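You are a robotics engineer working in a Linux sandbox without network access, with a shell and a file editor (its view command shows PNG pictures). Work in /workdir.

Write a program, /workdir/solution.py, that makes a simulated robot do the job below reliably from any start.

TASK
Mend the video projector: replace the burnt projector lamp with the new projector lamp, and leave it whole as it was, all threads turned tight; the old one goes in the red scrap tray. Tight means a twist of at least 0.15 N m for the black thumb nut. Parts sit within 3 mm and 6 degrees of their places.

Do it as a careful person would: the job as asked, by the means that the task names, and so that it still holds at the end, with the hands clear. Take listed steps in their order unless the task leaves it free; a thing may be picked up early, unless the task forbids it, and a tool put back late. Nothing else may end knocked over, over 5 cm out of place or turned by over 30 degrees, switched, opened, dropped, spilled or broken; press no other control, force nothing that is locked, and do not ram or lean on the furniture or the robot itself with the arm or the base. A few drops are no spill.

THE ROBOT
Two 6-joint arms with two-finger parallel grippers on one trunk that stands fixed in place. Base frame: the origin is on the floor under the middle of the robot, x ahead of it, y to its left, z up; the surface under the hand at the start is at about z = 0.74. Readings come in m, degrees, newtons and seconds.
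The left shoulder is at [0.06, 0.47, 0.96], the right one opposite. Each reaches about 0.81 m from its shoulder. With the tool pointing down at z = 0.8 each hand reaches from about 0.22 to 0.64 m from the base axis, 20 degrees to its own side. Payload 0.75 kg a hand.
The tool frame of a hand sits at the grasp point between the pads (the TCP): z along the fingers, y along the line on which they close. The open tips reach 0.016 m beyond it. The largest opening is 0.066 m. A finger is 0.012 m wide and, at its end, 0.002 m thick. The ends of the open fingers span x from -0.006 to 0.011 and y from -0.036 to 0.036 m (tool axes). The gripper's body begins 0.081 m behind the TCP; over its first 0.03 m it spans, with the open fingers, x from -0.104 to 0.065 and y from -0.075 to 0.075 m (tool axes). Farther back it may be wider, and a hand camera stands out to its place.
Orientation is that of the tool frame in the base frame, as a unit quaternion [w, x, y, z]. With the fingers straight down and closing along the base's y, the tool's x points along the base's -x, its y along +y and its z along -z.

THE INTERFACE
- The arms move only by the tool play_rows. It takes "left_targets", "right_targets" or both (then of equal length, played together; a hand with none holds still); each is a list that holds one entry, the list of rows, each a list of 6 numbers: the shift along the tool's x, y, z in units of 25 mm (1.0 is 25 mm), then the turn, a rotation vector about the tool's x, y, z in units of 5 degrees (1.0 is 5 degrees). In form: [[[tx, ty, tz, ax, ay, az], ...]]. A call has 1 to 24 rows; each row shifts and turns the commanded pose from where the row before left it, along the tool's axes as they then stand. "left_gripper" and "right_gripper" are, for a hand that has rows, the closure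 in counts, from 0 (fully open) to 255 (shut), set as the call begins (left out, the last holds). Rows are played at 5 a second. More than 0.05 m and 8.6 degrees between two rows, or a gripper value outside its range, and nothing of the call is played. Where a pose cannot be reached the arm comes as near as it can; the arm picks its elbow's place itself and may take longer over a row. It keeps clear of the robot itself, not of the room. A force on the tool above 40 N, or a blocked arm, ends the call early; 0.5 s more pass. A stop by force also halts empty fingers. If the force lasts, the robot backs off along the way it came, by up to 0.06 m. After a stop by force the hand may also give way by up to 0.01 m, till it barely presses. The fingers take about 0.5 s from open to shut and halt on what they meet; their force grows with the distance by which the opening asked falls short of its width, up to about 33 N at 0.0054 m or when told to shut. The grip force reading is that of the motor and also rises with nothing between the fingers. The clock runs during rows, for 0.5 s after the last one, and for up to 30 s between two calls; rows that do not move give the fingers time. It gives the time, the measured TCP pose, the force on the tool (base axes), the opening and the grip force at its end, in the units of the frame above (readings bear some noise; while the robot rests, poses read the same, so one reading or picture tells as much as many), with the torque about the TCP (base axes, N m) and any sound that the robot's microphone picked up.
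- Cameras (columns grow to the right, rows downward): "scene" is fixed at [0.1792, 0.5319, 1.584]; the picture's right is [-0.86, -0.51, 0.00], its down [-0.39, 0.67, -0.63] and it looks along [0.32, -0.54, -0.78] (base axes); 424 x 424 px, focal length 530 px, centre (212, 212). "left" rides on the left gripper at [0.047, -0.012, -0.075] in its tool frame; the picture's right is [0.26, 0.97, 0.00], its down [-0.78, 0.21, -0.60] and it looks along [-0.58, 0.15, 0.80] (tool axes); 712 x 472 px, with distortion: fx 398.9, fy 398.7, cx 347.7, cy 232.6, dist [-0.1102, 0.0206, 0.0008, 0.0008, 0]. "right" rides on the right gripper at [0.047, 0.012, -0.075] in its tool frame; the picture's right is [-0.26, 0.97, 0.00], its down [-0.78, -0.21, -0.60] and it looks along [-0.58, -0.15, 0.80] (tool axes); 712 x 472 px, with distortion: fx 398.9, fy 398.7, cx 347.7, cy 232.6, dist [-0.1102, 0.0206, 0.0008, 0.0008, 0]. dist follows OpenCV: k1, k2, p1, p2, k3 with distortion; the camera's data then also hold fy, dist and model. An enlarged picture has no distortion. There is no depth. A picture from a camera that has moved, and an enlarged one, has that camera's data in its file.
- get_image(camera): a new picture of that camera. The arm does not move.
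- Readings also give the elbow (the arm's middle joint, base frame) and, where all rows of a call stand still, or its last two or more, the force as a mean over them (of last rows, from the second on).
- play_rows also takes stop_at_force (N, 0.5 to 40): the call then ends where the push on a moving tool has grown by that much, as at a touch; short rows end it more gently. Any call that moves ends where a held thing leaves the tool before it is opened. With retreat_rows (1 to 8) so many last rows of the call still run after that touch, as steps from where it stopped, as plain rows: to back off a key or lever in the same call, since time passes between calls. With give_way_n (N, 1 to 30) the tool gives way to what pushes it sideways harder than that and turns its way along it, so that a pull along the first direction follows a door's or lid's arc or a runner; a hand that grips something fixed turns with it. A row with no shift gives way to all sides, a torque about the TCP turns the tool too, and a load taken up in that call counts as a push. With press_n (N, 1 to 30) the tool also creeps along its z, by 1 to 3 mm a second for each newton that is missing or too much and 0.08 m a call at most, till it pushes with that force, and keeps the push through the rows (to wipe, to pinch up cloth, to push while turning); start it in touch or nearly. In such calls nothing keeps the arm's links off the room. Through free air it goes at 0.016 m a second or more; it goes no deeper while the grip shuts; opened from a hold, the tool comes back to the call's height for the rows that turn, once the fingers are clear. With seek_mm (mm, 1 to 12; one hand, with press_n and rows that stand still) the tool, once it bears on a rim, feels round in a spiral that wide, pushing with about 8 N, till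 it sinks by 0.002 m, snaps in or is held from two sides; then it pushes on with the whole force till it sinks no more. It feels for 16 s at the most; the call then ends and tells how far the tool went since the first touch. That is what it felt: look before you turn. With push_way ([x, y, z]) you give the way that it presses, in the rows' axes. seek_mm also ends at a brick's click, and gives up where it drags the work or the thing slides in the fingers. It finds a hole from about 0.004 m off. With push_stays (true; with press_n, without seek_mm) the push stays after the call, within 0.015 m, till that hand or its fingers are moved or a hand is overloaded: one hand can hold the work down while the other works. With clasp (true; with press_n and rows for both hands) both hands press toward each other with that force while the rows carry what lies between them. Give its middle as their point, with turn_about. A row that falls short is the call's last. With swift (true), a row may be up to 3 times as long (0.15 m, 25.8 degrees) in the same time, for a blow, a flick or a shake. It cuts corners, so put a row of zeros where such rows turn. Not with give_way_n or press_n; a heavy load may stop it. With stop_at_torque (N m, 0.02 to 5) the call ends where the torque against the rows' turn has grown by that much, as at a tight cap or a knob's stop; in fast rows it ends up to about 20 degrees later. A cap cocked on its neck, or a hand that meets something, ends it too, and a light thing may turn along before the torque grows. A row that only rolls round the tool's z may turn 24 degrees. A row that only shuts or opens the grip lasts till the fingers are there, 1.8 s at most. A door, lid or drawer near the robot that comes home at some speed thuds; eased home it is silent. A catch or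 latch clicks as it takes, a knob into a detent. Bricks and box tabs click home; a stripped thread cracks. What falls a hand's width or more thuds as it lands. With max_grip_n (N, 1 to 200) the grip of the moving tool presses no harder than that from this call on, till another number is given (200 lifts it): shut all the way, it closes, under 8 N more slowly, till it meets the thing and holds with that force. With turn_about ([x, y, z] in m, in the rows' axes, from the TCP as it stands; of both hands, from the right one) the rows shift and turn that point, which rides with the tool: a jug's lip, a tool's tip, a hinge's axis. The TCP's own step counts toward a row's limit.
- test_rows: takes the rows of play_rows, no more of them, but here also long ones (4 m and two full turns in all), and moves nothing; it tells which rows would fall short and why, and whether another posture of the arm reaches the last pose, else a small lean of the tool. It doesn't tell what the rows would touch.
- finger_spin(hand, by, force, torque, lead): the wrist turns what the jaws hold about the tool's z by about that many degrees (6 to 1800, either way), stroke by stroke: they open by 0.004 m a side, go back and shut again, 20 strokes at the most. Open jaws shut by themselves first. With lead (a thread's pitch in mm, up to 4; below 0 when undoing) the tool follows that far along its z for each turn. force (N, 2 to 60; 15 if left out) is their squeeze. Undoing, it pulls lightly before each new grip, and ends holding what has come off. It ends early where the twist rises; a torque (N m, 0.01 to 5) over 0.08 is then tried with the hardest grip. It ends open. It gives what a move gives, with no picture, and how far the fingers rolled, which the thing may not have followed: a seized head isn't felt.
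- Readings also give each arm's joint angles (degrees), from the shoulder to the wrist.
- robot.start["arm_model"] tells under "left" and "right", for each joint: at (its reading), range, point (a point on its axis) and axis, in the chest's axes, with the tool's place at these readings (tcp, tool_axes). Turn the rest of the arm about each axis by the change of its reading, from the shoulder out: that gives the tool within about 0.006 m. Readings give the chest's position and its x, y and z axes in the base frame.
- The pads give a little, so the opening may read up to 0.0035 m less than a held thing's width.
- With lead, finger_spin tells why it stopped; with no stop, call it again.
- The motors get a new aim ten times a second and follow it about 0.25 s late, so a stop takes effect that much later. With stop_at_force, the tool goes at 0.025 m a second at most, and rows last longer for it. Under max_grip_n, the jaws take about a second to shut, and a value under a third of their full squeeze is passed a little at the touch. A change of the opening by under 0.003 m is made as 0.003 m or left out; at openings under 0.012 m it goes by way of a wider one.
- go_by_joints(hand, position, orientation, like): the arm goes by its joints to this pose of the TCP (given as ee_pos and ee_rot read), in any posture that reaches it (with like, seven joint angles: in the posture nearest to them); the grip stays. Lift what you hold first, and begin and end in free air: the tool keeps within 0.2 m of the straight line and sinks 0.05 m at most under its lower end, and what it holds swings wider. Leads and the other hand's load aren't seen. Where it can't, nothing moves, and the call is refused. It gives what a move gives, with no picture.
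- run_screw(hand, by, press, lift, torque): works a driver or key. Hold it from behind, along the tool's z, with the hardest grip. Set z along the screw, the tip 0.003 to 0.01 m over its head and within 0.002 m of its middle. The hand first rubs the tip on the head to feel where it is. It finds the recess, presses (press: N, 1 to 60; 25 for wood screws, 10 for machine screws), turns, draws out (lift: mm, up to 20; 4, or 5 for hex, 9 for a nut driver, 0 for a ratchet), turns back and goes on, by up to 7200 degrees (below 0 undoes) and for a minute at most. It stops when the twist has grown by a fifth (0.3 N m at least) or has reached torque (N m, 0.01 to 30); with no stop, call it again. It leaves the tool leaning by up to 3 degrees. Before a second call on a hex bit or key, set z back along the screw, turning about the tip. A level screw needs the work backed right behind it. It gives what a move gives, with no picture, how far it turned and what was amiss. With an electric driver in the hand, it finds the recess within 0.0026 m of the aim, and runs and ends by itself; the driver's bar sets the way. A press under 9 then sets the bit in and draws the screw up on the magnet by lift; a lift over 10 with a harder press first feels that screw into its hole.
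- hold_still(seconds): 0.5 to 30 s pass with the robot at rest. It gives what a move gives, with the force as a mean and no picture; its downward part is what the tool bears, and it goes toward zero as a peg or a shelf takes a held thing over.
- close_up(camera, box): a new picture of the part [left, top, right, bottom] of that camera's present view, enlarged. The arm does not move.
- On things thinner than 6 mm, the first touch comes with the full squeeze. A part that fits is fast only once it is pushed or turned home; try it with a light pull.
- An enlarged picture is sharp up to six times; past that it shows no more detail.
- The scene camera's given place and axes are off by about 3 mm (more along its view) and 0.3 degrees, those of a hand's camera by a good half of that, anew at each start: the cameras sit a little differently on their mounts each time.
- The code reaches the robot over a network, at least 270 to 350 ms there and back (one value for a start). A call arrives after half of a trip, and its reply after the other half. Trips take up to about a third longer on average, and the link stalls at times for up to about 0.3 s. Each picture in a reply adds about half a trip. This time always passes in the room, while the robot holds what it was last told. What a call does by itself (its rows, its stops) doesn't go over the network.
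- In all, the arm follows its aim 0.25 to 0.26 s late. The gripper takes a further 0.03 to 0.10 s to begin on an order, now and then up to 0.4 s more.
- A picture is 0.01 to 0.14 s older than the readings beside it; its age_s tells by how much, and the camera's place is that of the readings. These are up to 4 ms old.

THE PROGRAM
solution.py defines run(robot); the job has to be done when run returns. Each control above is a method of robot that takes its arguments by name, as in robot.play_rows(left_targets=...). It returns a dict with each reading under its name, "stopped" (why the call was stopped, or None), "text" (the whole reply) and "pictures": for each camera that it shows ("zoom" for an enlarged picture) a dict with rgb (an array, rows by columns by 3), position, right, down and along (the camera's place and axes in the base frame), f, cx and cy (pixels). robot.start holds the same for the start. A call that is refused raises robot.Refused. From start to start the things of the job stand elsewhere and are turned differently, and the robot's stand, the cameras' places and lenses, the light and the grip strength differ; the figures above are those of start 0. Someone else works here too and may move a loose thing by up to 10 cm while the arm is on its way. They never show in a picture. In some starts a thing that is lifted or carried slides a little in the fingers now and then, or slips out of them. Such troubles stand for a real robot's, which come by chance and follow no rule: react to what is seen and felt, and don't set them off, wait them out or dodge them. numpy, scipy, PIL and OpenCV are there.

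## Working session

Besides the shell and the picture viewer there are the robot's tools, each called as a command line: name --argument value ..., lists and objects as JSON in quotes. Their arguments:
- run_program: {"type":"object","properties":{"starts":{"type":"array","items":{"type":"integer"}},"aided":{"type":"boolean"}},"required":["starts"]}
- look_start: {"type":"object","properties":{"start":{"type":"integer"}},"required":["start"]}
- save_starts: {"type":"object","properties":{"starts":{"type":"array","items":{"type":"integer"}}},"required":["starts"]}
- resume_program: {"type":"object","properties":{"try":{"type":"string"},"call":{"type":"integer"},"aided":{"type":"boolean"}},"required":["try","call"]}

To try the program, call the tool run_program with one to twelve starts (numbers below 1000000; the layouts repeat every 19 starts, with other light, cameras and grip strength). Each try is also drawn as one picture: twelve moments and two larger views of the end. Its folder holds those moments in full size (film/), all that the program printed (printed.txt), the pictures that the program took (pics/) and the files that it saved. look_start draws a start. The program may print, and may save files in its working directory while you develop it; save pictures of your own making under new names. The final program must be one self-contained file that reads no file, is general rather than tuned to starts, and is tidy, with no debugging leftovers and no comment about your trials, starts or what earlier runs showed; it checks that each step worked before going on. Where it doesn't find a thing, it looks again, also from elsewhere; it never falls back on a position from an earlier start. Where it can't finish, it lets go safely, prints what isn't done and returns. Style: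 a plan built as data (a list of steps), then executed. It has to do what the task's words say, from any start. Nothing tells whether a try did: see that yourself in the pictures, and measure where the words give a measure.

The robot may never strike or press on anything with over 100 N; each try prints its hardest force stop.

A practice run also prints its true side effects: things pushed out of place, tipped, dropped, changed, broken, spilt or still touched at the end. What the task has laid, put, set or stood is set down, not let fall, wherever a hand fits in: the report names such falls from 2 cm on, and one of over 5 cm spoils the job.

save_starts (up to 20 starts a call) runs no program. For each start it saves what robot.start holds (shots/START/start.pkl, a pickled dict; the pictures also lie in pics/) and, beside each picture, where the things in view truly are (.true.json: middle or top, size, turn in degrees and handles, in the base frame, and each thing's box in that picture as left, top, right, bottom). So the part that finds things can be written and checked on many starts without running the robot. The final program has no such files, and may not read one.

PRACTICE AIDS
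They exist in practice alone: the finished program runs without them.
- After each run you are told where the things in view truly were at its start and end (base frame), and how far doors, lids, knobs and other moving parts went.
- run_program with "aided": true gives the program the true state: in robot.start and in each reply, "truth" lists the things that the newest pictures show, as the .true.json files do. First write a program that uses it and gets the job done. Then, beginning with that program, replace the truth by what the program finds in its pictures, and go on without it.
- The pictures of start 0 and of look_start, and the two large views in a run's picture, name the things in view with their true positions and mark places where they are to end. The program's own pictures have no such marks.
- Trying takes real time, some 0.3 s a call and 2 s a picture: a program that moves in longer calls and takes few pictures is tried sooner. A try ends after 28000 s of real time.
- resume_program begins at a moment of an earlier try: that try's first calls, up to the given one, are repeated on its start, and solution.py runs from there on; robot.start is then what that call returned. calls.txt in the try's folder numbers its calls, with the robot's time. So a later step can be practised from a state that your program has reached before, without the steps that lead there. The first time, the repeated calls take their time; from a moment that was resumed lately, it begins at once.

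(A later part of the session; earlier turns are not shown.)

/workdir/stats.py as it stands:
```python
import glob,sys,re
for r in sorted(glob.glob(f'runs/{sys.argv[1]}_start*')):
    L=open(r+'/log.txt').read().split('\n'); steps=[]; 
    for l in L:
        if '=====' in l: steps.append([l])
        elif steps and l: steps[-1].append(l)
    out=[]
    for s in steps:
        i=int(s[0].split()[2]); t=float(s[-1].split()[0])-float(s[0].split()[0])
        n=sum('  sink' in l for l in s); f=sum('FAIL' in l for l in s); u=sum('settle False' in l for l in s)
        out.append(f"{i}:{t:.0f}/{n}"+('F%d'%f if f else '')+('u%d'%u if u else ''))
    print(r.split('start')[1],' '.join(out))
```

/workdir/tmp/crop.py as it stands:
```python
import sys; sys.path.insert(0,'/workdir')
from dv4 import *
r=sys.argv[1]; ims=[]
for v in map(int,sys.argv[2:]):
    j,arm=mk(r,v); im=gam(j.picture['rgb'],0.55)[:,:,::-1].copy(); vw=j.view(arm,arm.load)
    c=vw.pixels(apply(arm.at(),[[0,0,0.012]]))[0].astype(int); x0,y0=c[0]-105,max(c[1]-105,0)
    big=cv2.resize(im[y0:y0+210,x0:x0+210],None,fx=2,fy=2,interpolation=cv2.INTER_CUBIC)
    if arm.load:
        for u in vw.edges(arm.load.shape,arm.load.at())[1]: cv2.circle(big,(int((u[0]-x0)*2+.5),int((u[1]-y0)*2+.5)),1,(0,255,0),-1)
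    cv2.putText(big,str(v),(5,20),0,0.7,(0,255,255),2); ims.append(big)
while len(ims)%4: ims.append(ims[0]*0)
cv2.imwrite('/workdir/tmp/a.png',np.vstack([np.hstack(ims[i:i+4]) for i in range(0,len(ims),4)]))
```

run_program --starts '[312,313,314,315,316,317,318,319,320,321,322,328]'

```text
start 312: the simulator could not run this start; take another

start 313: the simulator could not run this start; take another

start 314: the simulator could not run this start; take another

start 315: the program ran to its end; ended at 1751 s after 917 calls; force stops 0; side effects: none; picture: runs/026_start315/film.png
truly, at the start (base frame, m): new projector lamp middle [0.56, 0.323, 0.786], turned 7.0 degrees; grey lamp cover middle [0.447, 0.015, 0.848], turned -90.0 degrees; black thumb nut middle [0.447, 0.071, 0.858], turned -90.0 degrees; black thumb nut middle [0.447, -0.041, 0.858], turned -90.0 degrees; red scrap tray top [0.497, -0.175, 0.756], turned 90.0 degrees; blue screen spray middle [0.272, -0.29, 0.795], turned -90.0 degrees; video projector middle [0.439, 0.07, 0.807], turned -90.0 degrees; red scrap tray middle [0.497, -0.175, 0.766], turned -90.0 degrees; yellow swab tube middle [0.268, -0.348, 0.78], turned -90.0 degrees; purple screen cloth middle [0.413, -0.35, 0.759], its own corners [[0.345, -0.26, 0.759], [0.418, -0.342, 0.741], [0.466, -0.396, 0.741], [0.441, -0.247, 0.74]], 24% lying open; blue job board middle [0.507, 0.06, 0.746], turned -90.0 degrees; orange dust blower middle [0.582, -0.305, 0.792], turned -90.0 degrees; green polish jar middle [0.272, 0.412, 0.769], turned -90.0 degrees; projector leaflet middle [0.682, 0.06, 0.885], turned -90.0 degrees; red screen brush middle [0.268, 0.472, 0.785], turned -90.0 degrees
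truly, at the end (base frame, m): grey lamp cover middle [0.447, 0.014, 0.848], turned -90.0 degrees; black thumb nut middle [0.447, 0.071, 0.86], turned 121.0 degrees; burnt projector lamp middle [0.505, -0.175, 0.79], turned -91.0 degrees; video projector middle [0.439, 0.07, 0.807], turned -90.0 degrees; blue job board middle [0.507, 0.06, 0.746], turned -90.0 degrees; projector leaflet middle [0.682, 0.06, 0.885], turned -90.0 degrees; red scrap tray middle [0.497, -0.175, 0.766], turned -90.0 degrees; purple screen cloth middle [0.413, -0.35, 0.759], its own corners [[0.345, -0.26, 0.759], [0.418, -0.342, 0.741], [0.466, -0.396, 0.741], [0.441, -0.247, 0.74]], 24% lying open; orange dust blower middle [0.582, -0.305, 0.792], turned -90.0 degrees; green polish jar middle [0.272, 0.412, 0.769], turned -90.0 degrees; screen care caddy middle [0.452, 0.485, 0.755], turned -90.0 degrees
Trouble: the cover doesn't go into its place.
The right nut is tight, with a twist of 0.35 N m.
CAP

start 316: the program ran to its end; ended at 1513 s after 726 calls; force stops 0; side effects: none; picture: runs/026_start316/film.png
truly, at the start (base frame, m): new projector lamp middle [0.429, 0.324, 0.786], turned -175.0 degrees; grey lamp cover middle [0.447, 0.015, 0.848], turned -90.0 degrees; black thumb nut middle [0.447, 0.071, 0.858], turned -90.0 degrees; black thumb nut middle [0.447, -0.041, 0.858], turned -90.0 degrees; red scrap tray top [0.497, -0.175, 0.756], turned 90.0 degrees; video projector middle [0.439, 0.07, 0.807], turned -90.0 degrees; blue job board middle [0.507, 0.06, 0.746], turned -90.0 degrees; blue screen spray middle [0.272, -0.29, 0.795], turned -90.0 degrees; green polish jar middle [0.272, 0.412, 0.769], turned -90.0 degrees; projector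 leaflet middle [0.682, 0.06, 0.885], turned -90.0 degrees; yellow swab tube middle [0.268, -0.348, 0.78], turned -90.0 degrees; red scrap tray middle [0.497, -0.175, 0.766], turned -90.0 degrees; screen care caddy middle [0.452, 0.485, 0.755], turned -90.0 degrees; purple screen cloth middle [0.413, -0.35, 0.759], its own corners [[0.345, -0.26, 0.759], [0.418, -0.342, 0.741], [0.466, -0.396, 0.741], [0.441, -0.247, 0.74]], 24% lying open
truly, at the end (base frame, m): grey lamp cover middle [0.442, 0.011, 0.848], turned -92.0 degrees; black thumb nut middle [0.444, 0.068, 0.858], turned -54.0 degrees; black thumb nut middle [0.44, -0.044, 0.858], turned -143.0 degrees; burnt projector lamp middle [0.499, -0.176, 0.79], turned -90.0 degrees; yellow swab tube middle [0.268, -0.348, 0.78], turned -90.0 degrees; red screen brush middle [0.268, 0.472, 0.785], turned -90.0 degrees; green polish jar middle [0.272, 0.412, 0.769], turned -90.0 degrees; blue screen spray middle [0.272, -0.29, 0.795], turned -90.0 degrees; purple screen cloth middle [0.413, -0.35, 0.759], its own corners [[0.345, -0.26, 0.759], [0.418, -0.342, 0.741], [0.466, -0.396, 0.741], [0.441, -0.247, 0.74]], 24% lying open; screen care caddy middle [0.452, 0.485, 0.755], turned -90.0 degrees; orange dust blower middle [0.582, -0.305, 0.792], turned -90.0 degrees; grey replacement remote middle [0.337, 0.705, 0.749], turned 2.0 degrees; red scrap tray middle [0.497, -0.175, 0.766], turned -90.0 degrees; video projector middle [0.436, 0.067, 0.807], turned -92.0 degrees
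The right nut is tight, with a twist of 0.32 N m.
The left nut is tight, with a twist of 0.34 N m.

start 317: the simulator could not run this start; take another

start 318: the program ran to its end; ended at 1664 s after 671 calls; force stops 0; side effects: pj lamp is still touched; picture: runs/026_start318/film.png
truly, at the start (base frame, m): new projector lamp middle [0.416, 0.234, 0.786], turned 123.0 degrees; grey lamp cover middle [0.447, -0.035, 0.848], turned -90.0 degrees; black thumb nut middle [0.447, 0.021, 0.858], turned -90.0 degrees; black thumb nut middle [0.447, -0.091, 0.858], turned -90.0 degrees; red scrap tray top [0.497, -0.225, 0.756], turned 90.0 degrees; video projector middle [0.439, 0.02, 0.807], turned -90.0 degrees; red scrap tray middle [0.497, -0.225, 0.766], turned -90.0 degrees; blue screen spray middle [0.272, -0.34, 0.795], turned -90.0 degrees; green polish jar middle [0.272, 0.362, 0.769], turned -90.0 degrees; yellow swab tube middle [0.268, -0.398, 0.78], turned -90.0 degrees; blue job board middle [0.507, 0.01, 0.746], turned -90.0 degrees; purple screen cloth middle [0.413, -0.4, 0.759], its own corners [[0.345, -0.31, 0.759], [0.418, -0.392, 0.741], [0.466, -0.446, 0.741], [0.441, -0.297, 0.74]], 24% lying open; red screen brush middle [0.268, 0.422, 0.785], turned -90.0 degrees; orange dust blower middle [0.582, -0.355, 0.792], turned -90.0 degrees; projector leaflet middle [0.682, 0.01, 0.885], turned -90.0 degrees; screen care caddy middle [0.452, 0.435, 0.755], turned -90.0 degrees
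truly, at the end (base frame, m): new projector lamp middle [0.218, -0.003, 0.778], turned 0.0 degrees; orange retaining bar middle [0.281, -0.065, 0.761], turned -92.0 degrees; grey lamp cover middle [0.36, -0.213, 0.77], turned -92.0 degrees; black thumb nut middle [0.266, 0.128, 0.759], turned 149.0 degrees; black thumb nut middle [0.267, -0.201, 0.759], turned -12.0 degrees; burnt projector lamp middle [0.497, -0.227, 0.79], turned -91.0 degrees; yellow swab tube middle [0.268, -0.398, 0.78], turned -90.0 degrees; red screen brush middle [0.268, 0.422, 0.785], turned -90.0 degrees; blue screen spray middle [0.272, -0.34, 0.795], turned -90.0 degrees; green polish jar middle [0.272, 0.362, 0.769], turned -90.0 degrees; purple screen cloth middle [0.413, -0.4, 0.759], its own corners [[0.345, -0.31, 0.759], [0.418, -0.392, 0.741], [0.466, -0.446, 0.741], [0.441, -0.297, 0.74]], 24% lying open; screen care caddy middle [0.452, 0.435, 0.755], turned -90.0 degrees; orange dust blower middle [0.582, -0.355, 0.792], turned -90.0 degrees; grey replacement remote middle [0.337, 0.655, 0.749], turned 2.0 degrees; red scrap tray middle [0.497, -0.225, 0.766], turned -90.0 degrees; caddy leaflet middle [0.697, 0.54, 0.873], turned -90.0 degrees
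Trouble: the left nut doesn't come loose.
Trouble: the left nut doesn't come loose.
Trouble: the right arm was stopped in row 14 (right hand): the held thing left the tool; the commanded pose is now the measured one.
Trouble: the new lamp is not to be seen.
Trouble: the new lamp is not to be seen.
Trouble: the new lamp is not to be seen.
Trouble: the new lamp is not to be seen.
Trouble: the new lamp is not to be seen.
Not done 8 fit ['new lamp']

start 319: the program ran to its end; ended at 1562 s after 782 calls; force stops 0; side effects: none; picture: runs/026_start319/film.png
truly, at the start (base frame, m): new projector lamp middle [0.526, 0.234, 0.786], turned 4.0 degrees; grey lamp cover middle [0.447, -0.035, 0.848], turned -90.0 degrees; black thumb nut middle [0.447, 0.021, 0.858], turned -90.0 degrees; black thumb nut middle [0.447, -0.091, 0.858], turned -90.0 degrees; red scrap tray top [0.497, -0.225, 0.756], turned 90.0 degrees; red scrap tray middle [0.497, -0.225, 0.766], turned -90.0 degrees; blue screen spray middle [0.272, -0.34, 0.795], turned -90.0 degrees; video projector middle [0.439, 0.02, 0.807], turned -90.0 degrees; yellow swab tube middle [0.268, -0.398, 0.78], turned -90.0 degrees; purple screen cloth middle [0.413, -0.4, 0.759], its own corners [[0.345, -0.309, 0.759], [0.418, -0.391, 0.741], [0.466, -0.445, 0.741], [0.441, -0.297, 0.74]], 24% lying open; green polish jar middle [0.272, 0.362, 0.769], turned -90.0 degrees; orange dust blower middle [0.582, -0.355, 0.792], turned -90.0 degrees; blue job board middle [0.507, 0.01, 0.746], turned -90.0 degrees; red screen brush middle [0.268, 0.422, 0.785], turned -90.0 degrees; projector leaflet middle [0.682, 0.01, 0.885], turned -90.0 degrees; screen care caddy middle [0.452, 0.435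, 0.755], turned -90.0 degrees
truly, at the end (base frame, m): grey lamp cover middle [0.446, -0.034, 0.848], turned -91.0 degrees; black thumb nut middle [0.446, 0.021, 0.858], turned -122.0 degrees; black thumb nut middle [0.445, -0.091, 0.858], turned -44.0 degrees; burnt projector lamp middle [0.501, -0.227, 0.79], turned -91.0 degrees; yellow swab tube middle [0.268, -0.398, 0.78], turned -90.0 degrees; blue screen spray middle [0.272, -0.34, 0.795], turned -90.0 degrees; green polish jar middle [0.272, 0.362, 0.769], turned -90.0 degrees; purple screen cloth middle [0.413, -0.4, 0.759], its own corners [[0.345, -0.309, 0.759], [0.418, -0.391, 0.741], [0.466, -0.445, 0.741], [0.441, -0.297, 0.74]], 24% lying open; screen care caddy middle [0.452, 0.435, 0.755], turned -90.0 degrees; orange dust blower middle [0.582, -0.355, 0.792], turned -90.0 degrees; red scrap tray middle [0.497, -0.225, 0.766], turned -90.0 degrees; caddy leaflet middle [0.696, 0.54, 0.873], turned -90.0 degrees
Trouble: the bar isn't where it was.
The right nut is tight, with a twist of 0.38 N m.
The left nut is tight, with a twist of 0.40 N m.

start 320: the program ran to its end; ended at 1439 s after 712 calls; force stops 0; side effects: none; picture: runs/026_start320/film.png
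truly, at the start (base frame, m): new projector lamp middle [0.402, 0.135, 0.786], turned -74.0 degrees; grey lamp cover middle [0.447, -0.135, 0.848], turned -90.0 degrees; black thumb nut middle [0.447, -0.079, 0.858], turned -90.0 degrees; black thumb nut middle [0.447, -0.191, 0.858], turned -90.0 degrees; red scrap tray top [0.497, -0.325, 0.756], turned 90.0 degrees; video projector middle [0.439, -0.08, 0.807], turned -90.0 degrees; green polish jar middle [0.272, 0.262, 0.769], turned -90.0 degrees; red screen brush middle [0.268, 0.322, 0.785], turned -90.0 degrees; blue job board middle [0.507, -0.09, 0.746], turned -90.0 degrees; blue screen spray middle [0.272, -0.44, 0.795], turned -90.0 degrees; screen care caddy middle [0.452, 0.335, 0.755], turned -90.0 degrees; projector leaflet middle [0.682, -0.09, 0.885], turned -90.0 degrees; red scrap tray middle [0.497, -0.325, 0.766], turned -90.0 degrees; yellow swab tube middle [0.268, -0.498, 0.78], turned -90.0 degrees
truly, at the end (base frame, m): new projector lamp middle [0.446, -0.136, 0.812], turned -91.0 degrees; orange retaining bar middle [0.446, -0.136, 0.839], turned -90.0 degrees; grey lamp cover middle [0.447, -0.136, 0.848], turned -90.0 degrees; black thumb nut middle [0.446, -0.08, 0.858], turned -42.0 degrees; black thumb nut middle [0.446, -0.192, 0.858], turned -44.0 degrees; burnt projector lamp middle [0.501, -0.326, 0.79], turned -90.0 degrees; blue screen spray middle [0.272, -0.44, 0.795], turned -90.0 degrees; yellow swab tube middle [0.268, -0.498, 0.78], turned -90.0 degrees; red screen brush middle [0.268, 0.322, 0.785], turned -90.0 degrees; purple screen cloth middle [0.413, -0.5, 0.759], its own corners [[0.345, -0.409, 0.759], [0.418, -0.491, 0.741], [0.466, -0.545, 0.741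], [0.442, -0.397, 0.74]], 24% lying open; green polish jar middle [0.272, 0.262, 0.769], turned -90.0 degrees; grey replacement remote middle [0.337, 0.555, 0.749], turned 2.0 degrees; screen care caddy middle [0.452, 0.335, 0.755], turned -90.0 degrees; red scrap tray middle [0.497, -0.325, 0.766], turned -90.0 degrees; orange dust blower middle [0.582, -0.455, 0.792], turned -90.0 degrees; red tape gun middle [0.41, 0.66, 0.769], turned 0.0 degrees
The right nut is tight, with a twist of 0.35 N m.
The left nut is tight, with a twist of 0.27 N m.

start 321: the simulator could not run this start; take another

start 322: the program ran to its end; ended at 1752 s after 902 calls; force stops 0; side effects: pj nut0 is still touched; pj nut0 does not stay where it was left; picture: runs/026_start322/film.png
truly, at the start (base frame, m): new projector lamp middle [0.508, 0.206, 0.786], turned 22.0 degrees; grey lamp cover middle [0.497, -0.085, 0.848], turned -90.0 degrees; black thumb nut middle [0.497, -0.029, 0.858], turned -90.0 degrees; black thumb nut middle [0.497, -0.141, 0.858], turned -90.0 degrees; red scrap tray top [0.547, -0.275, 0.756], turned 90.0 degrees; video projector middle [0.489, -0.03, 0.807], turned -90.0 degrees; green polish jar middle [0.322, 0.312, 0.769], turned -90.0 degrees; red screen brush middle [0.318, 0.372, 0.785], turned -90.0 degrees; blue job board middle [0.557, -0.04, 0.746], turned -90.0 degrees; blue screen spray middle [0.322, -0.39, 0.795], turned -90.0 degrees; screen care caddy middle [0.502, 0.385, 0.755], turned -90.0 degrees; projector leaflet middle [0.732, -0.04, 0.885], turned -90.0 degrees
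truly, at the end (base frame, m): new projector lamp middle [0.494, -0.088, 0.812], turned -91.0 degrees; orange retaining bar middle [0.493, -0.088, 0.839], turned -91.0 degrees; grey lamp cover middle [0.494, -0.086, 0.848], turned -91.0 degrees; black thumb nut middle [0.498, -0.027, 0.878], turned -116.0 degrees; black thumb nut middle [0.492, -0.143, 0.858], turned -47.0 degrees; burnt projector lamp middle [0.546, -0.274, 0.79], turned -89.0 degrees; video projector middle [0.486, -0.032, 0.807], turned -91.0 degrees; blue job board middle [0.557, -0.04, 0.746], turned -90.0 degrees; projector leaflet middle [0.732, -0.04, 0.885], turned -90.0 degrees; red screen brush middle [0.318, 0.372, 0.785], turned -90.0 degrees; green polish jar middle [0.322, 0.312, 0.769], turned -90.0 degrees; red scrap tray middle [0.547, -0.275, 0.766], turned -90.0 degrees; screen care caddy middle [0.502, 0.385, 0.755], turned -90.0 degrees; grey replacement remote middle [0.387, 0.605, 0.749], turned 2.0 degrees; blue screen spray middle [0.322, -0.39, 0.795], turned -90.0 degrees; orange dust blower middle [0.632, -0.405, 0.792], turned -90.0 degrees
The right nut is tight, with a twist of 0.35 N m.
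Trouble: the left nut doesn't go into its place.
Trouble: the left nut doesn't go into its place.
CAP

start 328: the program ran to its end; ended at 1544 s after 781 calls; force stops 0; side effects: none; picture: runs/026_start328/film.png
truly, at the start (base frame, m): new projector lamp middle [0.438, 0.373, 0.786], turned -9.0 degrees; grey lamp cover middle [0.447, 0.065, 0.848], turned -90.0 degrees; black thumb nut middle [0.447, 0.121, 0.858], turned -90.0 degrees; black thumb nut middle [0.447, 0.009, 0.858], turned -90.0 degrees; red scrap tray top [0.497, -0.125, 0.756], turned 90.0 degrees; video projector middle [0.439, 0.12, 0.807], turned -90.0 degrees; red scrap tray middle [0.497, -0.125, 0.766], turned -90.0 degrees; blue screen spray middle [0.272, -0.24, 0.795], turned -90.0 degrees; green polish jar middle [0.272, 0.462, 0.769], turned -90.0 degrees; screen care caddy middle [0.452, 0.535, 0.755], turned -90.0 degrees; red screen brush middle [0.268, 0.522, 0.785], turned -90.0 degrees; blue job board middle [0.507, 0.11, 0.746], turned -90.0 degrees; yellow swab tube middle [0.268, -0.298, 0.78], turned -90.0 degrees; purple screen cloth middle [0.413, -0.3, 0.759], its own corners [[0.345, -0.21, 0.759], [0.418, -0.292, 0.741], [0.466, -0.346, 0.741], [0.441, -0.197, 0.74]], 24% lying open; projector leaflet middle [0.682, 0.11, 0.885], turned -90.0 degrees; orange dust blower middle [0.582, -0.255, 0.792], turned -90.0 degrees
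truly, at the end (base frame, m): grey lamp cover middle [0.448, 0.066, 0.848], turned -90.0 degrees; black thumb nut middle [0.447, 0.121, 0.858], turned -58.0 degrees; black thumb nut middle [0.447, 0.009, 0.858], turned -125.0 degrees; burnt projector lamp middle [0.495, -0.128, 0.79], turned -90.0 degrees; green polish jar middle [0.272, 0.462, 0.769], turned -90.0 degrees; red screen brush middle [0.268, 0.522, 0.785], turned -90.0 degrees; yellow swab tube middle [0.268, -0.298, 0.78], turned -90.0 degrees; blue screen spray middle [0.272, -0.24, 0.795], turned -90.0 degrees; purple screen cloth middle [0.413, -0.3, 0.759], its own corners [[0.345, -0.21, 0.759], [0.418, -0.292, 0.741], [0.466, -0.346, 0.741], [0.441, -0.197, 0.74]], 24% lying open; screen care caddy middle [0.452, 0.535, 0.755], turned -90.0 degrees; video projector middle [0.439, 0.12, 0.807], turned -90.0 degrees; orange dust blower middle [0.582, -0.255, 0.792], turned -90.0 degrees; red scrap tray middle [0.497, -0.125, 0.766], turned -90.0 degrees; blue job board middle [0.507, 0.11, 0.746], turned -90.0 degrees
The right nut is tight, with a twist of 0.30 N m.
The left nut is tight, with a twist of 0.31 N m.
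```

```bash
cd /workdir; ls -d runs/026*; python3 stats.py 026; for r in 025_start303 026_start322; do echo == $r; sed -n 20,34p runs/$r/calls.txt | cut -c1-150; done; uptime; free -m | head -2
```

```text
runs/026_start312
runs/026_start313
runs/026_start314
runs/026_start315
runs/026_start316
runs/026_start317
runs/026_start318
runs/026_start319
runs/026_start320
runs/026_start321
runs/026_start322
runs/026_start328
312 0:0/0
313 0:0/0
314 0:0/0
315 0:28/0 1:250/9 2:50/2 3:178/8 4:46/2 5:49/2 6:48/2 7:128/4 8:70/2 9:71/2u1 10:419/19u2 11:61/2 12:180/7 13:65/2 14:91/4
316 0:28/0 1:258/9 2:48/2 3:188/8 4:52/2 5:51/2 6:49/2 7:119/4 8:72/2 9:66/2 10:64/2 11:61/2 12:191/7 13:65/2u1 14:173/7 15:7/0
317 0:11/0
318 0:28/0 1:233/8 2:50/2 3:676/30 4:48/2 5:55/2 6:53/2 7:58/2 8:450/3F30
319 0:27/0 1:229/8 2:44/2 3:174/8 4:47/2 5:48/2 6:45/2 7:63/2 8:138/4 9:162/4F2 10:57/2 11:51/2 12:190/7 13:54/2 14:206/7 15:9/0
320 0:27/0 1:226/8 2:46/2 3:175/8 4:46/2 5:41/2 6:49/2 7:56/2 8:132/4 9:62/2 10:56/2F1 11:51/2 12:185/7 13:74/2F1u1 14:188/7 15:6/0
321 0:28/0 1:38/2
322 0:29/0 1:240/8 2:48/2 3:203/9 4:52/2 5:50/2 6:50/2 7:59/2 8:134/4 9:68/2 10:68/2 11:52/2 12:196/7 13:485/24u4
328 0:26/0 1:239/8 2:46/2 3:174/8 4:44/2 5:49/2 6:48/2 7:115/4 8:77/2 9:75/2u1 10:106/4 11:76/3u1 12:188/8 13:59/2 14:194/7 15:9/0
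== 025_start303
20 43.6 s play_rows
21 45.3 s play_rows
22 49.3 s play_rows
23 50.8 s play_rows
24 52.4 s play_rows
25 56.3 s play_rows
26 56.7 s get_image
27 59.0 s play_rows
28 60.6 s play_rows
29 62.1 s play_rows
30 63.8 s play_rows
31 67.7 s play_rows
32 69.1 s play_rows
33 70.8 s play_rows
34 74.7 s play_rows
== 026_start322
20 73.5 s play_rows
21 77.5 s play_rows
22 79.4 s play_rows
23 81.3 s play_rows
24 85.3 s play_rows
25 86.2 s get_image
26 88.7 s play_rows
27 90.8 s play_rows
28 122.3 s play_rows
29 124.6 s play_rows
30 128.7 s play_rows
31 130.8 s play_rows
32 132.8 s play_rows
33 136.9 s play_rows
34 137.9 s get_image
 18:43:46 up  9:40,  0 users,  load average: 0.15, 0.36, 1.40
               total        used        free      shared  buff/cache   available
Mem:            3984         375        3167          13         682        3608
```

```bash
cd /workdir && awk '/===== 10/,/===== 11/' runs/026_start315/log.txt | cut -c1-170 | head -70
```

```text
 929.8 ===== 10 fit ['cover']
 929.8   grip cover ('left', 15, 0)
 929.8   grip cover ('left', 15, 0)
 936.2 v069 sight l cover 1.00/277 1.00/277 OK err [-0.9 -4.5 -0.5][-2.0  0.5 -0.5] moved [ 0.4 -0.5] -0.5
 939.0 v070 sight l cover 0.99/252 0.99/252 OK err [-0.9 -4.5 -0.0][-1.7  0.4 -0.5] moved [-0.5 -0.5] -0.1
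 943.1   settle True 2 [-0.3  1.1  0.5][-0.1 -0.2  0.1]
 948.3   sink 3 [-0.2 -0.3 -0.6][-0.5 -0.2  0.1] F [0.2, 0.6, 2.6]
 952.3 v071 load cover 0.98/190 change [ 0.9  0.0 -0.2][-0.1  0.2  0.3]
 961.7 v072 sight l projector 0.80/28 0.45/18 OK err [-4.1 -8.5 -0.4][-2.4 -0.1 -1.4] moved [0.0 0.0] 0.0
 961.7 v072 load cover 1.00/144 change [0.0 0.0 0.0][0.0 0.0 0.0]
 964.4   settle True 1 [-0.7  1.0 -0.9][ 0.5 -0.3  0.0]
 964.4 v073 load cover 0.99/143 change [0.0 0.0 0.0][0.0 0.0 0.0]
 964.4 v073 sight l projector 0.97/58 1.00/60 OK err [-4.3 -6.7 -0.6][-2.7 -0.2 -1.3] moved [ 0.0 -0.0] 0.0
 973.6   settle True 5 [-0.1 -0.4 -0.7][-0.2 -0.2  0.0]
 980.0   sink 4 [ 0.5 -0.6 14.8][-0.4 -0.6 -0.2] F [2.8, -4.6, 8.6]
 983.4   settle True 1 [-0.3 -0.9  0.6][-0.2 -0.2 -0.1]
 983.4 v074 load cover 0.98/141 change [0.0 0.0 0.0][0.0 0.0 0.0]
 983.4 v074 sight l projector 0.95/63 0.95/63 OK err [-4.4 -5.1 -0.6][-2.7 -0.3 -1.2] moved [-0.0  0.0] -0.0
 990.8   settle True 4 [0.3 0.6 2.9][0.1 0.1 0.2]
 995.8   sink 3 [ 0.6 -1.1 14.6][-0.5 -0.2 -0.1] F [4.4, -6.1, 7.9]
 997.6 v075 load cover 0.99/142 change [0.0 0.0 0.0][0.0 0.0 0.0]
 997.6 v075 sight l projector 0.97/76 0.99/77 OK err [-4.2 -4.8 -0.6][-2.8 -0.3 -1.0] moved [0.0 0.0] -0.0
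1001.8   settle True 2 [-0.5 -0.1 -1.4][-0.1  0.2 -0.1]
1008.2   sink 4 [ 0.8 -1.1 14.6][-0.4 -0.5 -0.4] F [5.7, -6.6, 8.1]
1009.9 v076 load cover 0.99/142 change [0.0 0.0 0.0][0.0 0.0 0.0]
1009.9 v076 sight l projector 0.97/76 0.99/77 OK err [-4.1 -4.7 -0.5][-2.8 -0.2 -0.9] moved [0.0 0.0] 0.0
1020.5   settle True 6 [ 0.6 -0.3  3.1][ 0.1 -0.7  0.2]
1028.7   sink 5 [ 0.4 -0.4 14.5][-0.1 -0.8  0.3] F [2.0, -2.7, 10.9]
1033.5   settle True 1 [-0.6 -0.8 -0.2][ 0.0 -0.2 -0.2]
1033.5 v077 load cover 1.00/144 change [ 0.0 -0.2 -0.0][ 0.4  0.1 -0.4]
1033.5 v077 sight l projector 1.00/78 1.00/77 OK err [-3.8 -4.7 -0.6][-2.9 -0.2 -0.8] moved [-0.0  0.0] 0.0
1036.2   settle True 1 [-0.1 -0.6  0.8][-0.4  0.2 -0.3]
1044.2   sink 5 [ 0.2  0.4 14.1][-0.3  0.3  0.1] F [0.0, -1.2, 10.1]
1047.3 v078 load cover 1.00/144 change [0.0 0.0 0.0][0.0 0.0 0.0]
1047.3 v078 sight l projector 0.91/64 0.93/65 OK err [-3.6 -4.6 -0.5][-2.9 -0.2 -0.7] moved [0.0 0.0] 0.0
1057.0   settle True 6 [ 0.2 -0.3 -1.1][-0.1 -0.1 -0.0]
1066.7   sink 6 [ 0.9 -1.4 15.0][-0.5 -0.6  0.0] F [0.3, -1.4, 9.5]
1071.6   settle True 1 [-1.0  1.7 -3.4][0.7 0.3 0.1]
1071.6 v079 load cover 1.00/144 change [0.0 0.0 0.0][0.0 0.0 0.0]
1071.6 v079 sight l projector 0.98/60 0.98/60 OK err [-3.6 -4.4 -0.5][-2.9 -0.1 -0.8] moved [0.0 0.0] -0.0
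1079.4   settle True 4 [-0.1 -0.0 -0.6][ 0.1 -0.2 -0.1]
1088.9   sink 6 [ 0.2 -1.1 14.0][-0.3 -0.7  0.1] F [-0.1, -2.7, 10.8]
1093.6   settle True 1 [-0.7 -0.5 -1.1][-0.1 -0.5 -0.3]
1093.6 v080 load cover 0.99/143 change [0.0 0.0 0.0][0.0 0.0 0.0]
1093.6 v080 sight l projector 0.96/74 0.96/76 OK err [-3.5 -4.4 -0.5][-2.9 -0.1 -0.7] moved [-0.0  0.0] 0.0
1103.4   settle True 6 [ 0.4 -0.4  0.5][-0.2 -0.1 -0.0]
1111.3   sink 5 [ 1.4 -1.3 15.0][-0.5 -0.7 -0.4] F [1.9, -4.2, 8.3]
1116.3   settle True 1 [-0.6  0.1 -3.0][ 0.5 -0.2 -0.2]
1116.3 v081 load cover 1.00/144 change [0.0 0.0 0.0][0.0 0.0 0.0]
1116.3 v081 sight l projector 0.92/66 0.90/65 OK err [-3.5 -4.1 -0.4][-2.9 -0.1 -0.7] moved [0.0 0.0] 0.0
1130.7   settle False 9 [ 0.5 -1.3 -1.3][-0.7 -0.3  0.1]
1137.4   sink 4 [ 1.2 -1.4 14.8][-0.9 -0.4 -0.2] F [3.1, -6.9, 8.7]
1139.2   spot cover [-150.0  285.0]
1146.5 v082 load cover 1.00/144 change [ 0.1  0.3 -0.1][-0.5  0.2  0.1]
1150.5   settle True 2 [-1.1  1.2 -0.2][-0.2 -0.0 -0.2]
1157.5   sink 4 [ 0.4  0.1 -0.8][-0.9 -0.6  0.1] F [-1.9, 0.8, 10.0]
1163.1 v083 sight l cover 1.00/268 1.00/269 OK err [-3.5 -4.1 -0.3][-2.1  0.4 -0.7] moved [1.7 1.4] 0.2
1163.1 PRINT Trouble: the cover doesn't go into its place.
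1163.1   grip cover ('left', 15, 0)
1163.1   grip cover ('left', 15, 0)
1165.6 v084 sight l cover 1.00/266 1.00/266 OK err [-3.5 -4.1 -0.3][-1.9  0.5 -0.7] moved [-0.1  0.2] -0.0
1168.4 v085 sight l cover 0.98/241 0.98/242 OK err [-3.5 -4.1 -0.2][-1.6  0.4 -0.7] moved [-0.5 -0.7] -0.2
1170.9   settle True 1 [-0.1 -0.6 -0.7][-0.1  0.2 -0.3]
1175.8   sink 3 [-0.4  0.3 -0.9][-0.0  0.4  0.2] F [0.1, -1.0, 2.8]
1179.8 v086 load cover 0.98/191 change [ 0.6 -0.0 -0.0][0.0 0.1 0.2]
1189.2 v087 sight l projector 0.83/39 0.34/25 OK err [-3.9 -6.6 -0.7][-2.5 -0.2 -1.2] moved [0.0 0.0] -0.0
1189.2 v087 load cover 0.99/143 change [0.0 0.0 0.0][0.0 0.0 0.0]
1191.9   settle True 1 [ 0.6 -0.4 -0.0][ 0.2  0.6 -0.0]
1191.9 v088 load cover 0.99/144 change [0.0 0.0 0.0][0.0 0.0 0.0]
1191.9 v088 sight l projector 0.97/65 0.96/64 OK err [-4.3 -6.2 -0.7][-2.6 -0.2 -1.1] moved [-0.0  0.0] -0.0
```

```bash
cd /workdir && awk '/===== 13/,/===== 14/' runs/026_start322/log.txt | grep -v settle | cut -c1-150 | head -60; python3 tmp/crop.py runs/026_start322 $(awk '/===== 13/,/===== 14/' runs/026_start322/log.txt | grep -E "load left" | awk '{print substr($2,2)+0}' | sed -n '1p;3,7p;14,15p')
```

```text
1266.3 ===== 13 fit ['left nut']
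1266.3   grip left nut ('right', 15, 0)
1266.3   grip left nut ('right', 15, 0)
1276.1 v088 sight r left nut 1.00/78 1.00/78 OK err [15.5  1.9 -0.4][-0.5 -1.0 -2.3] moved [5.9 3.2] 0.5
1279.1 v089 sight r left nut 0.99/77 1.00/78 OK err [15.5  1.9 -0.1][-0.5 -1.0 -2.3] moved [-0.8 -0.2] -0.0
1287.4   sink 3 [-1.6  0.3 -0.5][ 0.5  0.2 -0.2] F [-0.9, 0.9, 2.8]
1291.4 v090 load left nut 1.00/43 change [-1.9  0.0 -2.0][-0.1 -0.0  0.1]
1300.3 v091 sight r cover 0.98/179 0.98/179 OK err [11.6  1.5  0.0][-0.0 -1.0 -2.3] moved [0.0 0.0] -0.0
1300.3 v091 load left nut 1.00/43 change [0.0 0.0 0.0][0.0 0.0 0.0]
1306.6 v092 load left nut 1.00/43 change [0.0 0.0 0.0][0.0 0.0 0.0]
1306.6 v092 sight r cover 0.98/172 0.97/171 OK err [11.5  1.7  0.2][ 0.1 -1.0 -2.3] moved [0.0 0.0] -0.0
1326.7   sink 6 [0.6 0.9 6.7][-0.4 -1.1  0.1] F [3.8, 4.8, 10.4]
1331.4 v093 load left nut 1.00/41 change [0.0 0.0 0.0][0.0 0.0 0.0]
1331.4 v093 sight r cover 0.97/163 0.97/163 OK err [11.3  1.6  0.6][ 0.2 -0.9 -2.2] moved [ 0.0 -0.0] -0.0
1339.5   sink 4 [1.4 0.9 7.0][ 0.5 -0.2 -0.0] F [2.9, 3.3, 7.3]
1342.7 v094 load left nut 0.98/40 change [0.0 0.0 0.0][0.0 0.0 0.0]
1342.7 v094 sight r cover 0.98/166 0.98/167 OK err [11.2  1.6  0.6][ 0.2 -0.9 -2.2] moved [0.0 0.0] -0.0
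1355.2   sink 4 [1.2 0.8 6.9][ 0.8 -0.1  0.0] F [4.1, 4.0, 8.4]
1358.5 v095 load left nut 1.00/41 change [0.0 0.0 0.0][0.0 0.0 0.0]
1358.5 v095 sight r cover 0.98/164 0.98/164 OK err [11.3  1.7  0.4][ 0.2 -1.0 -2.1] moved [0.0 0.0] 0.0
1372.3   sink 5 [1.7 1.2 6.8][ 1.6 -0.4 -0.2] F [4.9, 4.5, 9.0]
1375.6 v096 load left nut 1.00/41 change [0.0 0.0 0.0][0.0 0.0 0.0]
1375.6 v096 sight r cover 0.95/155 0.95/156 OK err [11.1  1.6  0.5][ 0.2 -1.0 -2.2] moved [-0.0 -0.0] 0.0
1395.9   sink 4 [1.9 0.9 7.3][ 1.6  0.2 -0.2] F [-0.2, -1.4, 6.9]
1397.4 v097 load left nut 1.00/42 change [0.0 0.0 0.0][0.0 0.0 0.0]
1397.4 v097 sight r cover 0.96/159 0.96/159 OK err [11.2  1.4  0.4][ 0.3 -0.9 -2.3] moved [-0.0  0.0] 0.0
1408.2   sink 4 [0.9 1.4 6.8][ 1.4 -0.2  0.2] F [5.3, 5.0, 9.4]
1412.7 v098 load left nut 1.00/41 change [0.0 0.0 0.0][0.0 0.0 0.0]
1412.7 v098 sight r cover 0.97/161 0.97/160 OK err [11.3  1.4  0.7][ 0.3 -0.9 -2.3] moved [0.0 0.0] -0.0
1433.1   sink 4 [0.8 0.7 7.3][-0.2 -0.8 -0.1] F [5.5, 4.3, 8.9]
1436.1 v099 load left nut 0.98/40 change [0.0 0.0 0.0][0.0 0.0 0.0]
1436.1 v099 sight r cover 0.97/168 0.98/169 OK err [11.5  1.5  0.4][ 0.3 -1.0 -2.2] moved [-0.0  0.0] 0.0
1446.8   sink 4 [0.3 0.5 6.0][-1.1 -0.7  0.2] F [3.6, 3.6, 9.3]
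1451.3 v100 load left nut 1.00/41 change [0.0 0.0 0.0][0.0 0.0 0.0]
1451.3 v100 sight r cover 0.96/161 0.96/161 OK err [11.4  1.8  0.4][ 0.2 -1.0 -2.2] moved [0.0 0.0] -0.0
1464.3   sink 5 [1.3 1.2 6.8][ 0.7 -0.9 -0.1] F [2.5, 2.7, 7.9]
1467.6   spot left nut [-180.0 -165.0]
1474.8 v101 load left nut 1.00/41 change [0.0 0.0 0.0][0.0 0.0 0.0]
1486.3   sink 4 [-0.8 -1.5  0.1][-0.1  0.0 -0.1] F [-6.4, -5.8, 21.2]
1492.2 v102 sight r left nut 0.99/77 1.00/78 OK err [11.4  1.8  0.3][ 0.2 -1.0 -2.2] moved [-0.0 -1.4] -0.3
1492.2 PRINT Trouble: the left nut doesn't go into its place.
1492.2   grip left nut ('right', 15, 0)
1492.2   grip left nut ('right', 15, 0)
1494.9 v103 sight r left nut 1.00/78 1.00/78 OK err [11.4  1.8  0.2][ 0.2 -1.0 -2.2] moved [ 0.2 -0.0] -0.0
1497.9 v104 sight r left nut 0.99/77 1.00/78 OK err [11.4  1.8  0.1][ 0.2 -1.0 -2.2] moved [-0.1  0.3] -0.0
1505.3   sink 3 [-1.1 -0.4 -0.7][-0.2  0.6  0.3] F [0.5, 1.3, 2.7]
1509.5 v105 load left nut 0.98/40 change [ 0.6  0.1 -1.0][-0.2 -0.0  0.0]
1517.8 v106 sight r cover 0.96/153 0.96/153 OK err [11.6  1.9  0.1][ 0.2 -0.9 -2.3] moved [0.0 0.0] -0.0
1517.8 v106 load left nut 1.00/41 change [0.0 0.0 0.0][0.0 0.0 0.0]
1524.2 v107 load left nut 1.00/41 change [0.0 0.0 0.0][0.0 0.0 0.0]
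1524.2 v107 sight r cover 0.98/165 0.97/164 OK err [11.6  1.6  0.4][ 0.2 -0.9 -2.2] moved [0.0 0.0] 0.0
1538.3   sink 4 [1.1 1.8 7.1][ 0.4 -0.6  0.1] F [5.6, 5.2, 8.7]
1541.2 v108 load left nut 0.98/40 change [0.0 0.0 0.0][0.0 0.0 0.0]
1541.2 v108 sight r cover 0.97/159 0.98/160 OK err [11.3  1.6 -0.1][ 0.2 -1.0 -2.2] moved [0.0 0.0] 0.0
1560.7   sink 4 [1.1 1.1 6.5][ 0.3 -1.0  0.0] F [5.2, 5.9, 7.4]
1562.4 v109 load left nut 1.00/41 change [0.0 0.0 0.0][0.0 0.0 0.0]
1562.4 v109 sight r cover 0.98/164 0.98/164 OK err [11.5  1.6  0.4][ 0.1 -0.9 -2.3] moved [0.0 0.0] 0.0
1571.8   sink 5 [1.1 0.7 7.0][ 0.1 -1.2  0.2] F [-0.3, 0.2, 7.4]
1573.5 v110 load left nut 1.00/41 change [0.0 0.0 0.0][0.0 0.0 0.0]
1573.5 v110 sight r cover 0.97/167 0.97/167 OK err [11.3  1.8  0.4][ 0.2 -1.0 -2.2] moved [0.0 0.0] -0.0
```

View /workdir/tmp/a.png

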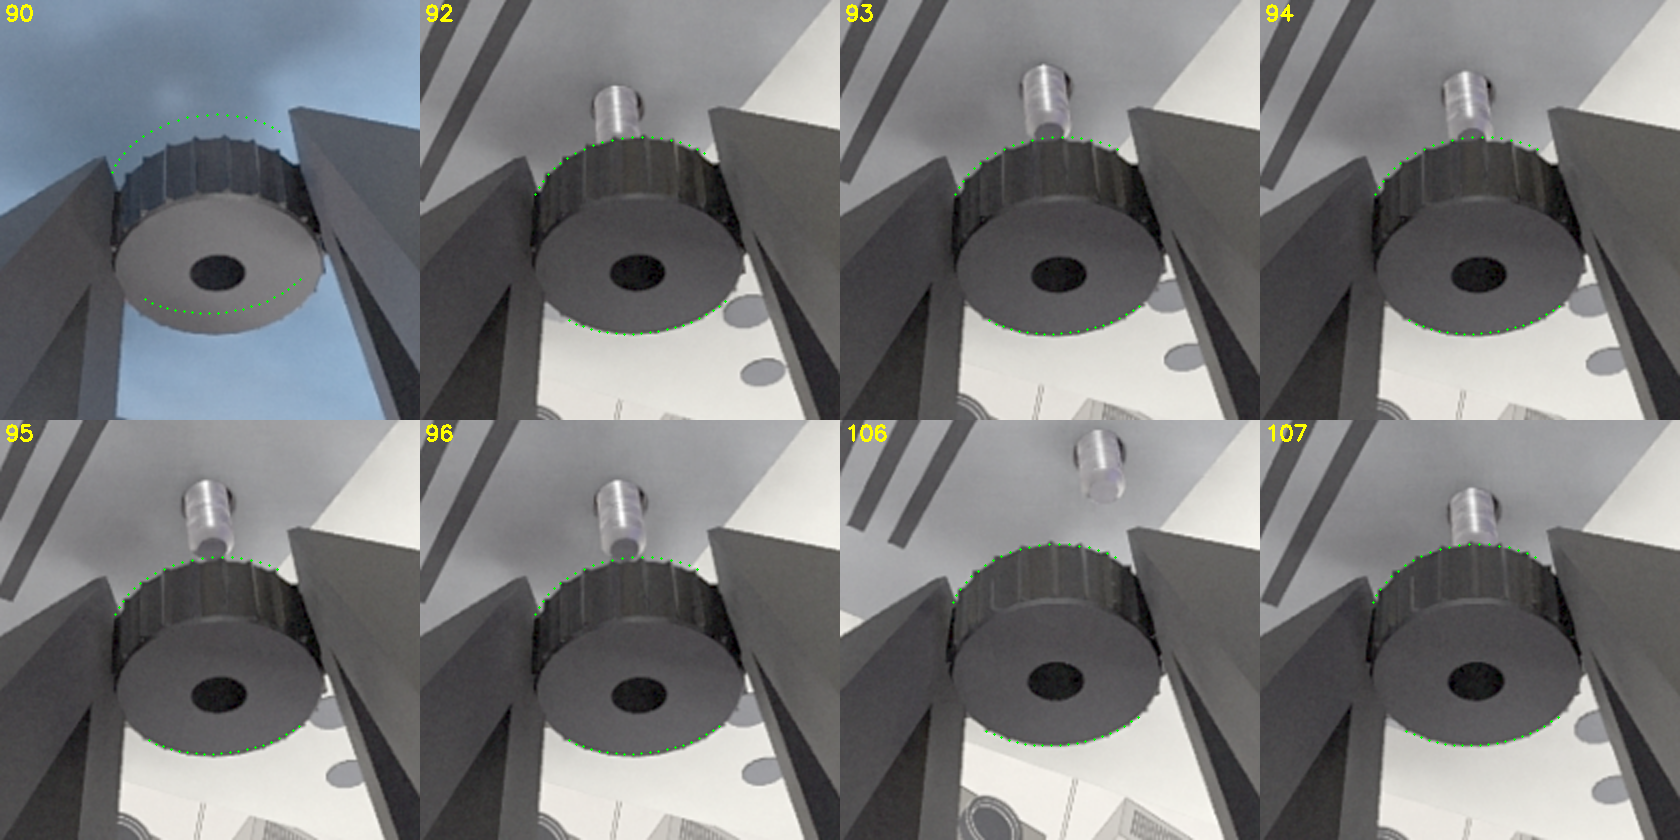

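```bash
cd /workdir && head -30 sk3.py | cut -c1-160; grep -l seek_mm runs/*/solution.py tmp/*.py 2>/dev/null | head; awk '$1>1306 && $1<1356' runs/026_start322/trace.txt | cut -c1-170; awk '/===== 13/,/===== 14/' runs/026_start322/log.txt | grep settle | head -8
```

```text
SH={'left':np.array([0.06,0.47,0.96]),'right':np.array([0.06,-0.47,0.96])}
def reach(A,T): return np.linalg.norm(app(A.toread(T),[0,0,-0.2])-SH[A.h])
def lean(A,N,z):
    d=np.array(N)-SH[A.h][:2]; d/=np.linalg.norm(d)
    for a in range(0,25):
        R=rv(np.radians(a)*np.array([d[1],-d[0],0]))
        if reach(A,pose([*N,z],R@DOWN))<0.598: break
    log('lean',a); return R
def grasp(A,P,yaw,up=0.04):
    for a in sorted(range(-40,41),key=abs):
        R=DOWN@rz(yaw)@ry(a)
        if reach(A,pose(np.array(P)+[0,0,up],R))<0.598: break
    log('glean',a); return R
def undo(b,A,N,C,tag):
    h=A.h; L=lean(A,N,0.92)
    A.go(pose([*N,0.92],L@DOWN),grip=0); A.settle(pose([*N,0.905],L@DOWN),0.002,2)
    A.sight(C,COV,tag+'s0'); L=lean(A,N,0.88); q0=A.q6()
    A.go(pose([*N,0.90],L@DOWN)); A.roll(165-A.q6())
    R=A.true()[:3,:3]; yaw=np.degrees(lg((L@DOWN).T@R))[2]; R=L@DOWN@rz(yaw); ax=R[:,2]
    P=np.r_[N,0.858]-ax*0.0115
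    A.settle(pose(P+[0,0,0.015],R),grip=100); A.go(pose(P,R),step=0.004)
    for i in range(11):
        r=A.roll(-165-A.q6(),grip=255,pre=5,max_grip_n=25); A.st(f'undo{i}'); z0=A.true()[2,3]
        if r['stopped'] or A.w()<0.018: b.pic(h,tag+'lost'); return False
        if i in (1,4): b.pic(h,f'{tag}{i}'); log([t['centre'] for t in truth(b,'nut')])
        if i>=5:
            A.by([0,0,0.012],0.003); A.st('pull')
            if A.true()[2,3]-z0>0.004: break
            b.pic(h,f'{tag}{i}'); log([t['centre'] for t in truth(b,'nut')])
            A.by([0,0,-0.012],0.005)
1306.6 r steer<settle<insert      n 4 z 888.0 off [-1.5 -0.1 -1.1][-0.2  0.5  0.1] aim-q  0.15 -2.15  0.80 -0.95 -1.12  0.20 F [ 1  2 -3] w22.9 M0.04
1309.0 r steer<settle<insert      n 2 z 889.8 off [1.1 0.6 1.3][ 0.1 -0.5 -0.0] aim-q  0.09 -2.00  0.69 -0.66 -0.89  0.08 F [ 4  3 -2] w22.9 M-0.01
1310.5 r steer<settle<insert      n 2 z 892.5 off [ 0.3 -0.2  2.9][ 0.1 -0.2 -0.0] aim-q  0.10 -1.67  0.57 -0.58 -0.66  0.03 F [ 0 -2 -2] w22.9 M0.03
1312.1 r steer<settle<insert      n 3 z 888.6 off [-1.1 -0.0  0.5][ 0.0  0.2 -0.1] aim-q  0.06 -0.41  1.09 -0.47 -0.94 -0.07 F [-4 -4  0] w22.6 M0.04
1313.9 r steer<settle<insert      n 2 z 888.2 off [ 0.5  0.7 -0.6][ 0.2 -0.2  0.1] aim-q  0.06 -0.44  1.00 -0.70 -0.57 -0.00 F [2 2 2] w22.6 M-0.08
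1315.4 r steer<settle<insert      n 2 z 887.4 off [-0.5 -1.4 -0.7][-0.3  0.2  0.1] aim-q  0.08 -0.39  0.85 -0.61 -0.62  0.16 F [-2 -2  0] w22.6 M0.01
1316.8 r steer<settle<insert      n 2 z 886.0 off [ 0.5  0.4 -1.7][ 0.0 -0.2  0.2] aim-q  0.06 -0.44  0.58 -0.30 -0.32  0.29 F [4 4 1] w22.6 M0.02
1318.4 r steer<sink<insert        n 3 z 883.9 off [-1.4  0.1  1.3][0.0 0.4 0.2] aim-q  0.08 -0.36  0.72 -0.66 -0.80  0.53 F [-5 -6  0] w22.6 M0.03
1320.1 r steer<sink<insert        n 3 z 882.2 off [ 0.8 -0.4  0.9][-0.1 -0.1 -0.2] aim-q  0.08 -0.42  1.02 -0.60 -1.05  0.25 F [-4 -4  2] w22.6 M0.01
1321.7 r steer<sink<insert        n 3 z 881.5 off [1.4 1.3 2.1][ 0.4 -0.4 -0.0] aim-q  0.08 -0.35  1.19 -0.39 -0.71 -0.37 F [0 0 1] w22.6 M-0.06
1323.4 r steer<sink<insert        n 3 z 881.4 off [1.1 1.6 3.1][ 0.4 -0.4  0.4] aim-q  0.09 -0.25  1.52 -0.52 -0.58  0.03 F [0 0 5] w22.6 M-0.04
1325.0 r steer<sink<insert        n 3 z 881.3 off [0.4 0.8 3.2][ 0.3 -0.3 -0.2] aim-q  0.04  0.01  1.57 -0.65 -0.28  0.37 F [-2 -1  6] w22.6 M0.03
1326.7 r steer<sink<insert        n 3 z 881.2 off [0.5 0.7 3.0][ 0.2 -0.2  0.1] aim-q  0.02  0.14  1.84 -0.65 -0.61 -0.14 F [ 4  5 10] w22.6 M-0.05
1328.4 r move<lift_to<insert      n 3 z 884.2 off [-2.1 -2.7 -7.3][-0.9  0.8  0.4] aim-q  0.08 -1.45  0.32 -0.66 -0.52  0.23 F [-4 -4 -2] w22.6 M-0.01
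1329.8 r move<lift_to<insert      n 2 z 888.3 off [-0.5 -0.7 -3.2][-0.3  0.2 -0.0] aim-q  0.06 -1.70  0.24 -0.57 -0.59  0.18 F [-1 -2 -4] w22.6 M0.00
1331.4 r steer<settle<insert      n 3 z 889.4 off [0.6 0.0 1.1][ 0.2 -0.0 -0.2] aim-q -0.27 -1.64  1.01 -0.47 -0.76  0.10 F [ 4  5 -1] w22.6 M-0.05
1334.3 r steer<sink<insert        n 4 z 889.2 off [1.4 1.1 5.0][ 0.3 -0.4  0.1] aim-q -0.27 -0.45  1.72 -0.42 -1.09  0.19 F [2 1 3] w22.6 M0.05
1336.1 r steer<sink<insert        n 4 z 882.9 off [ 0.2 -0.8 -0.6][-0.1 -0.2  0.0] aim-q -0.26 -0.29  1.29 -0.25 -0.77  0.20 F [2 2 2] w22.6 M0.08
1337.8 r steer<sink<insert        n 3 z 881.7 off [ 0.4 -0.1  1.5][-0.1  0.1 -0.1] aim-q -0.23 -0.40  1.81 -0.21 -1.28  0.16 F [0 0 4] w22.6 M0.07
1339.5 r steer<sink<insert        n 3 z 881.5 off [1.3 0.8 2.6][ 0.3 -0.3 -0.0] aim-q -0.21 -0.31  2.07 -0.19 -1.19  0.15 F [3 3 7] w22.6 M0.05
1341.2 r move<lift_to<insert      n 3 z 882.8 off [-1.9 -2.0 -8.8][-0.3  0.6 -0.1] aim-q -0.19 -1.64 -0.20 -0.36 -0.32  0.11 F [-2  0 -3] w22.6 M0.09
1342.7 r move<lift_to<insert      n 2 z 890.0 off [ 0.2  0.0 -1.6][-0.1  0.2  0.0] aim-q -0.14 -1.96  0.14 -0.46 -0.55  0.17 F [ 0  0 -3] w22.6 M0.07
1345.2 r steer<settle<insert      n 2 z 895.7 off [0.8 1.9 5.6][ 0.6 -0.2 -0.0] aim-q -0.11 -1.82  0.84 -0.79 -1.05  0.20 F [-2 -1 -2] w22.6 M-0.08
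1347.1 r steer<settle<insert      n 4 z 888.3 off [ 0.6 -0.2  0.1][-0.1 -0.4  0.0] aim-q -0.17 -0.54  1.19 -0.65 -0.63  0.12 F [-1 -1  1] w22.6 M-0.06
1348.6 r steer<settle<insert      n 2 z 888.0 off [-0.2 -0.1 -0.2][0.1 0.2 0.0] aim-q -0.11 -0.57  1.23 -0.68 -0.53  0.25 F [-1  0  0] w22.6 M-0.06
1350.2 r steer<sink<insert        n 3 z 887.1 off [0.2 0.5 3.6][ 0.1 -0.2  0.0] aim-q -0.14 -0.42  1.61 -0.61 -1.10  0.23 F [1 2 1] w22.6 M-0.03
1351.9 r steer<sink<insert        n 3 z 883.8 off [0.2 0.5 0.8][ 0.3 -0.1  0.0] aim-q -0.13 -0.26  1.43 -0.72 -0.80  0.30 F [2 2 3] w22.6 M-0.06
1353.5 r steer<sink<insert        n 3 z 881.6 off [0.3 0.2 0.7][ 0.1 -0.1  0.0] aim-q -0.10 -0.20  1.42 -0.79 -0.71  0.37 F [4 4 5] w22.6 M-0.03
1355.2 r steer<sink<insert        n 3 z 881.4 off [1.0 0.6 2.7][ 0.3 -0.4  0.0] aim-q -0.08  0.03  1.43 -0.77 -0.47  0.42 F [4 4 8] w22.6 M-0.06
1281.9   settle True 1 [0.5 1.3 1.8][ 0.8 -0.4 -0.1]
1306.6   settle True 3 [-1.9 -0.1 -1.5][-0.9  0.2  0.1]
1316.8   settle True 6 [ 0.5  0.2 -1.5][-0.6 -1.0  0.2]
1331.4   settle True 1 [ 0.3 -0.3 -0.1][ 0.0 -0.1 -0.1]
1348.6   settle True 3 [-0.2 -0.1  0.5][0.3 0.5 0.0]
1358.5   settle True 1 [ 0.9 -1.1  1.0][ 0.4  0.4 -0.2]
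1364.0   settle True 3 [ 0.1 -0.4 -2.5][ 0.9  0.2 -0.4]
1375.6   settle True 1 [0.6 0.0 0.5][ 1.1  0.4 -0.2]
```

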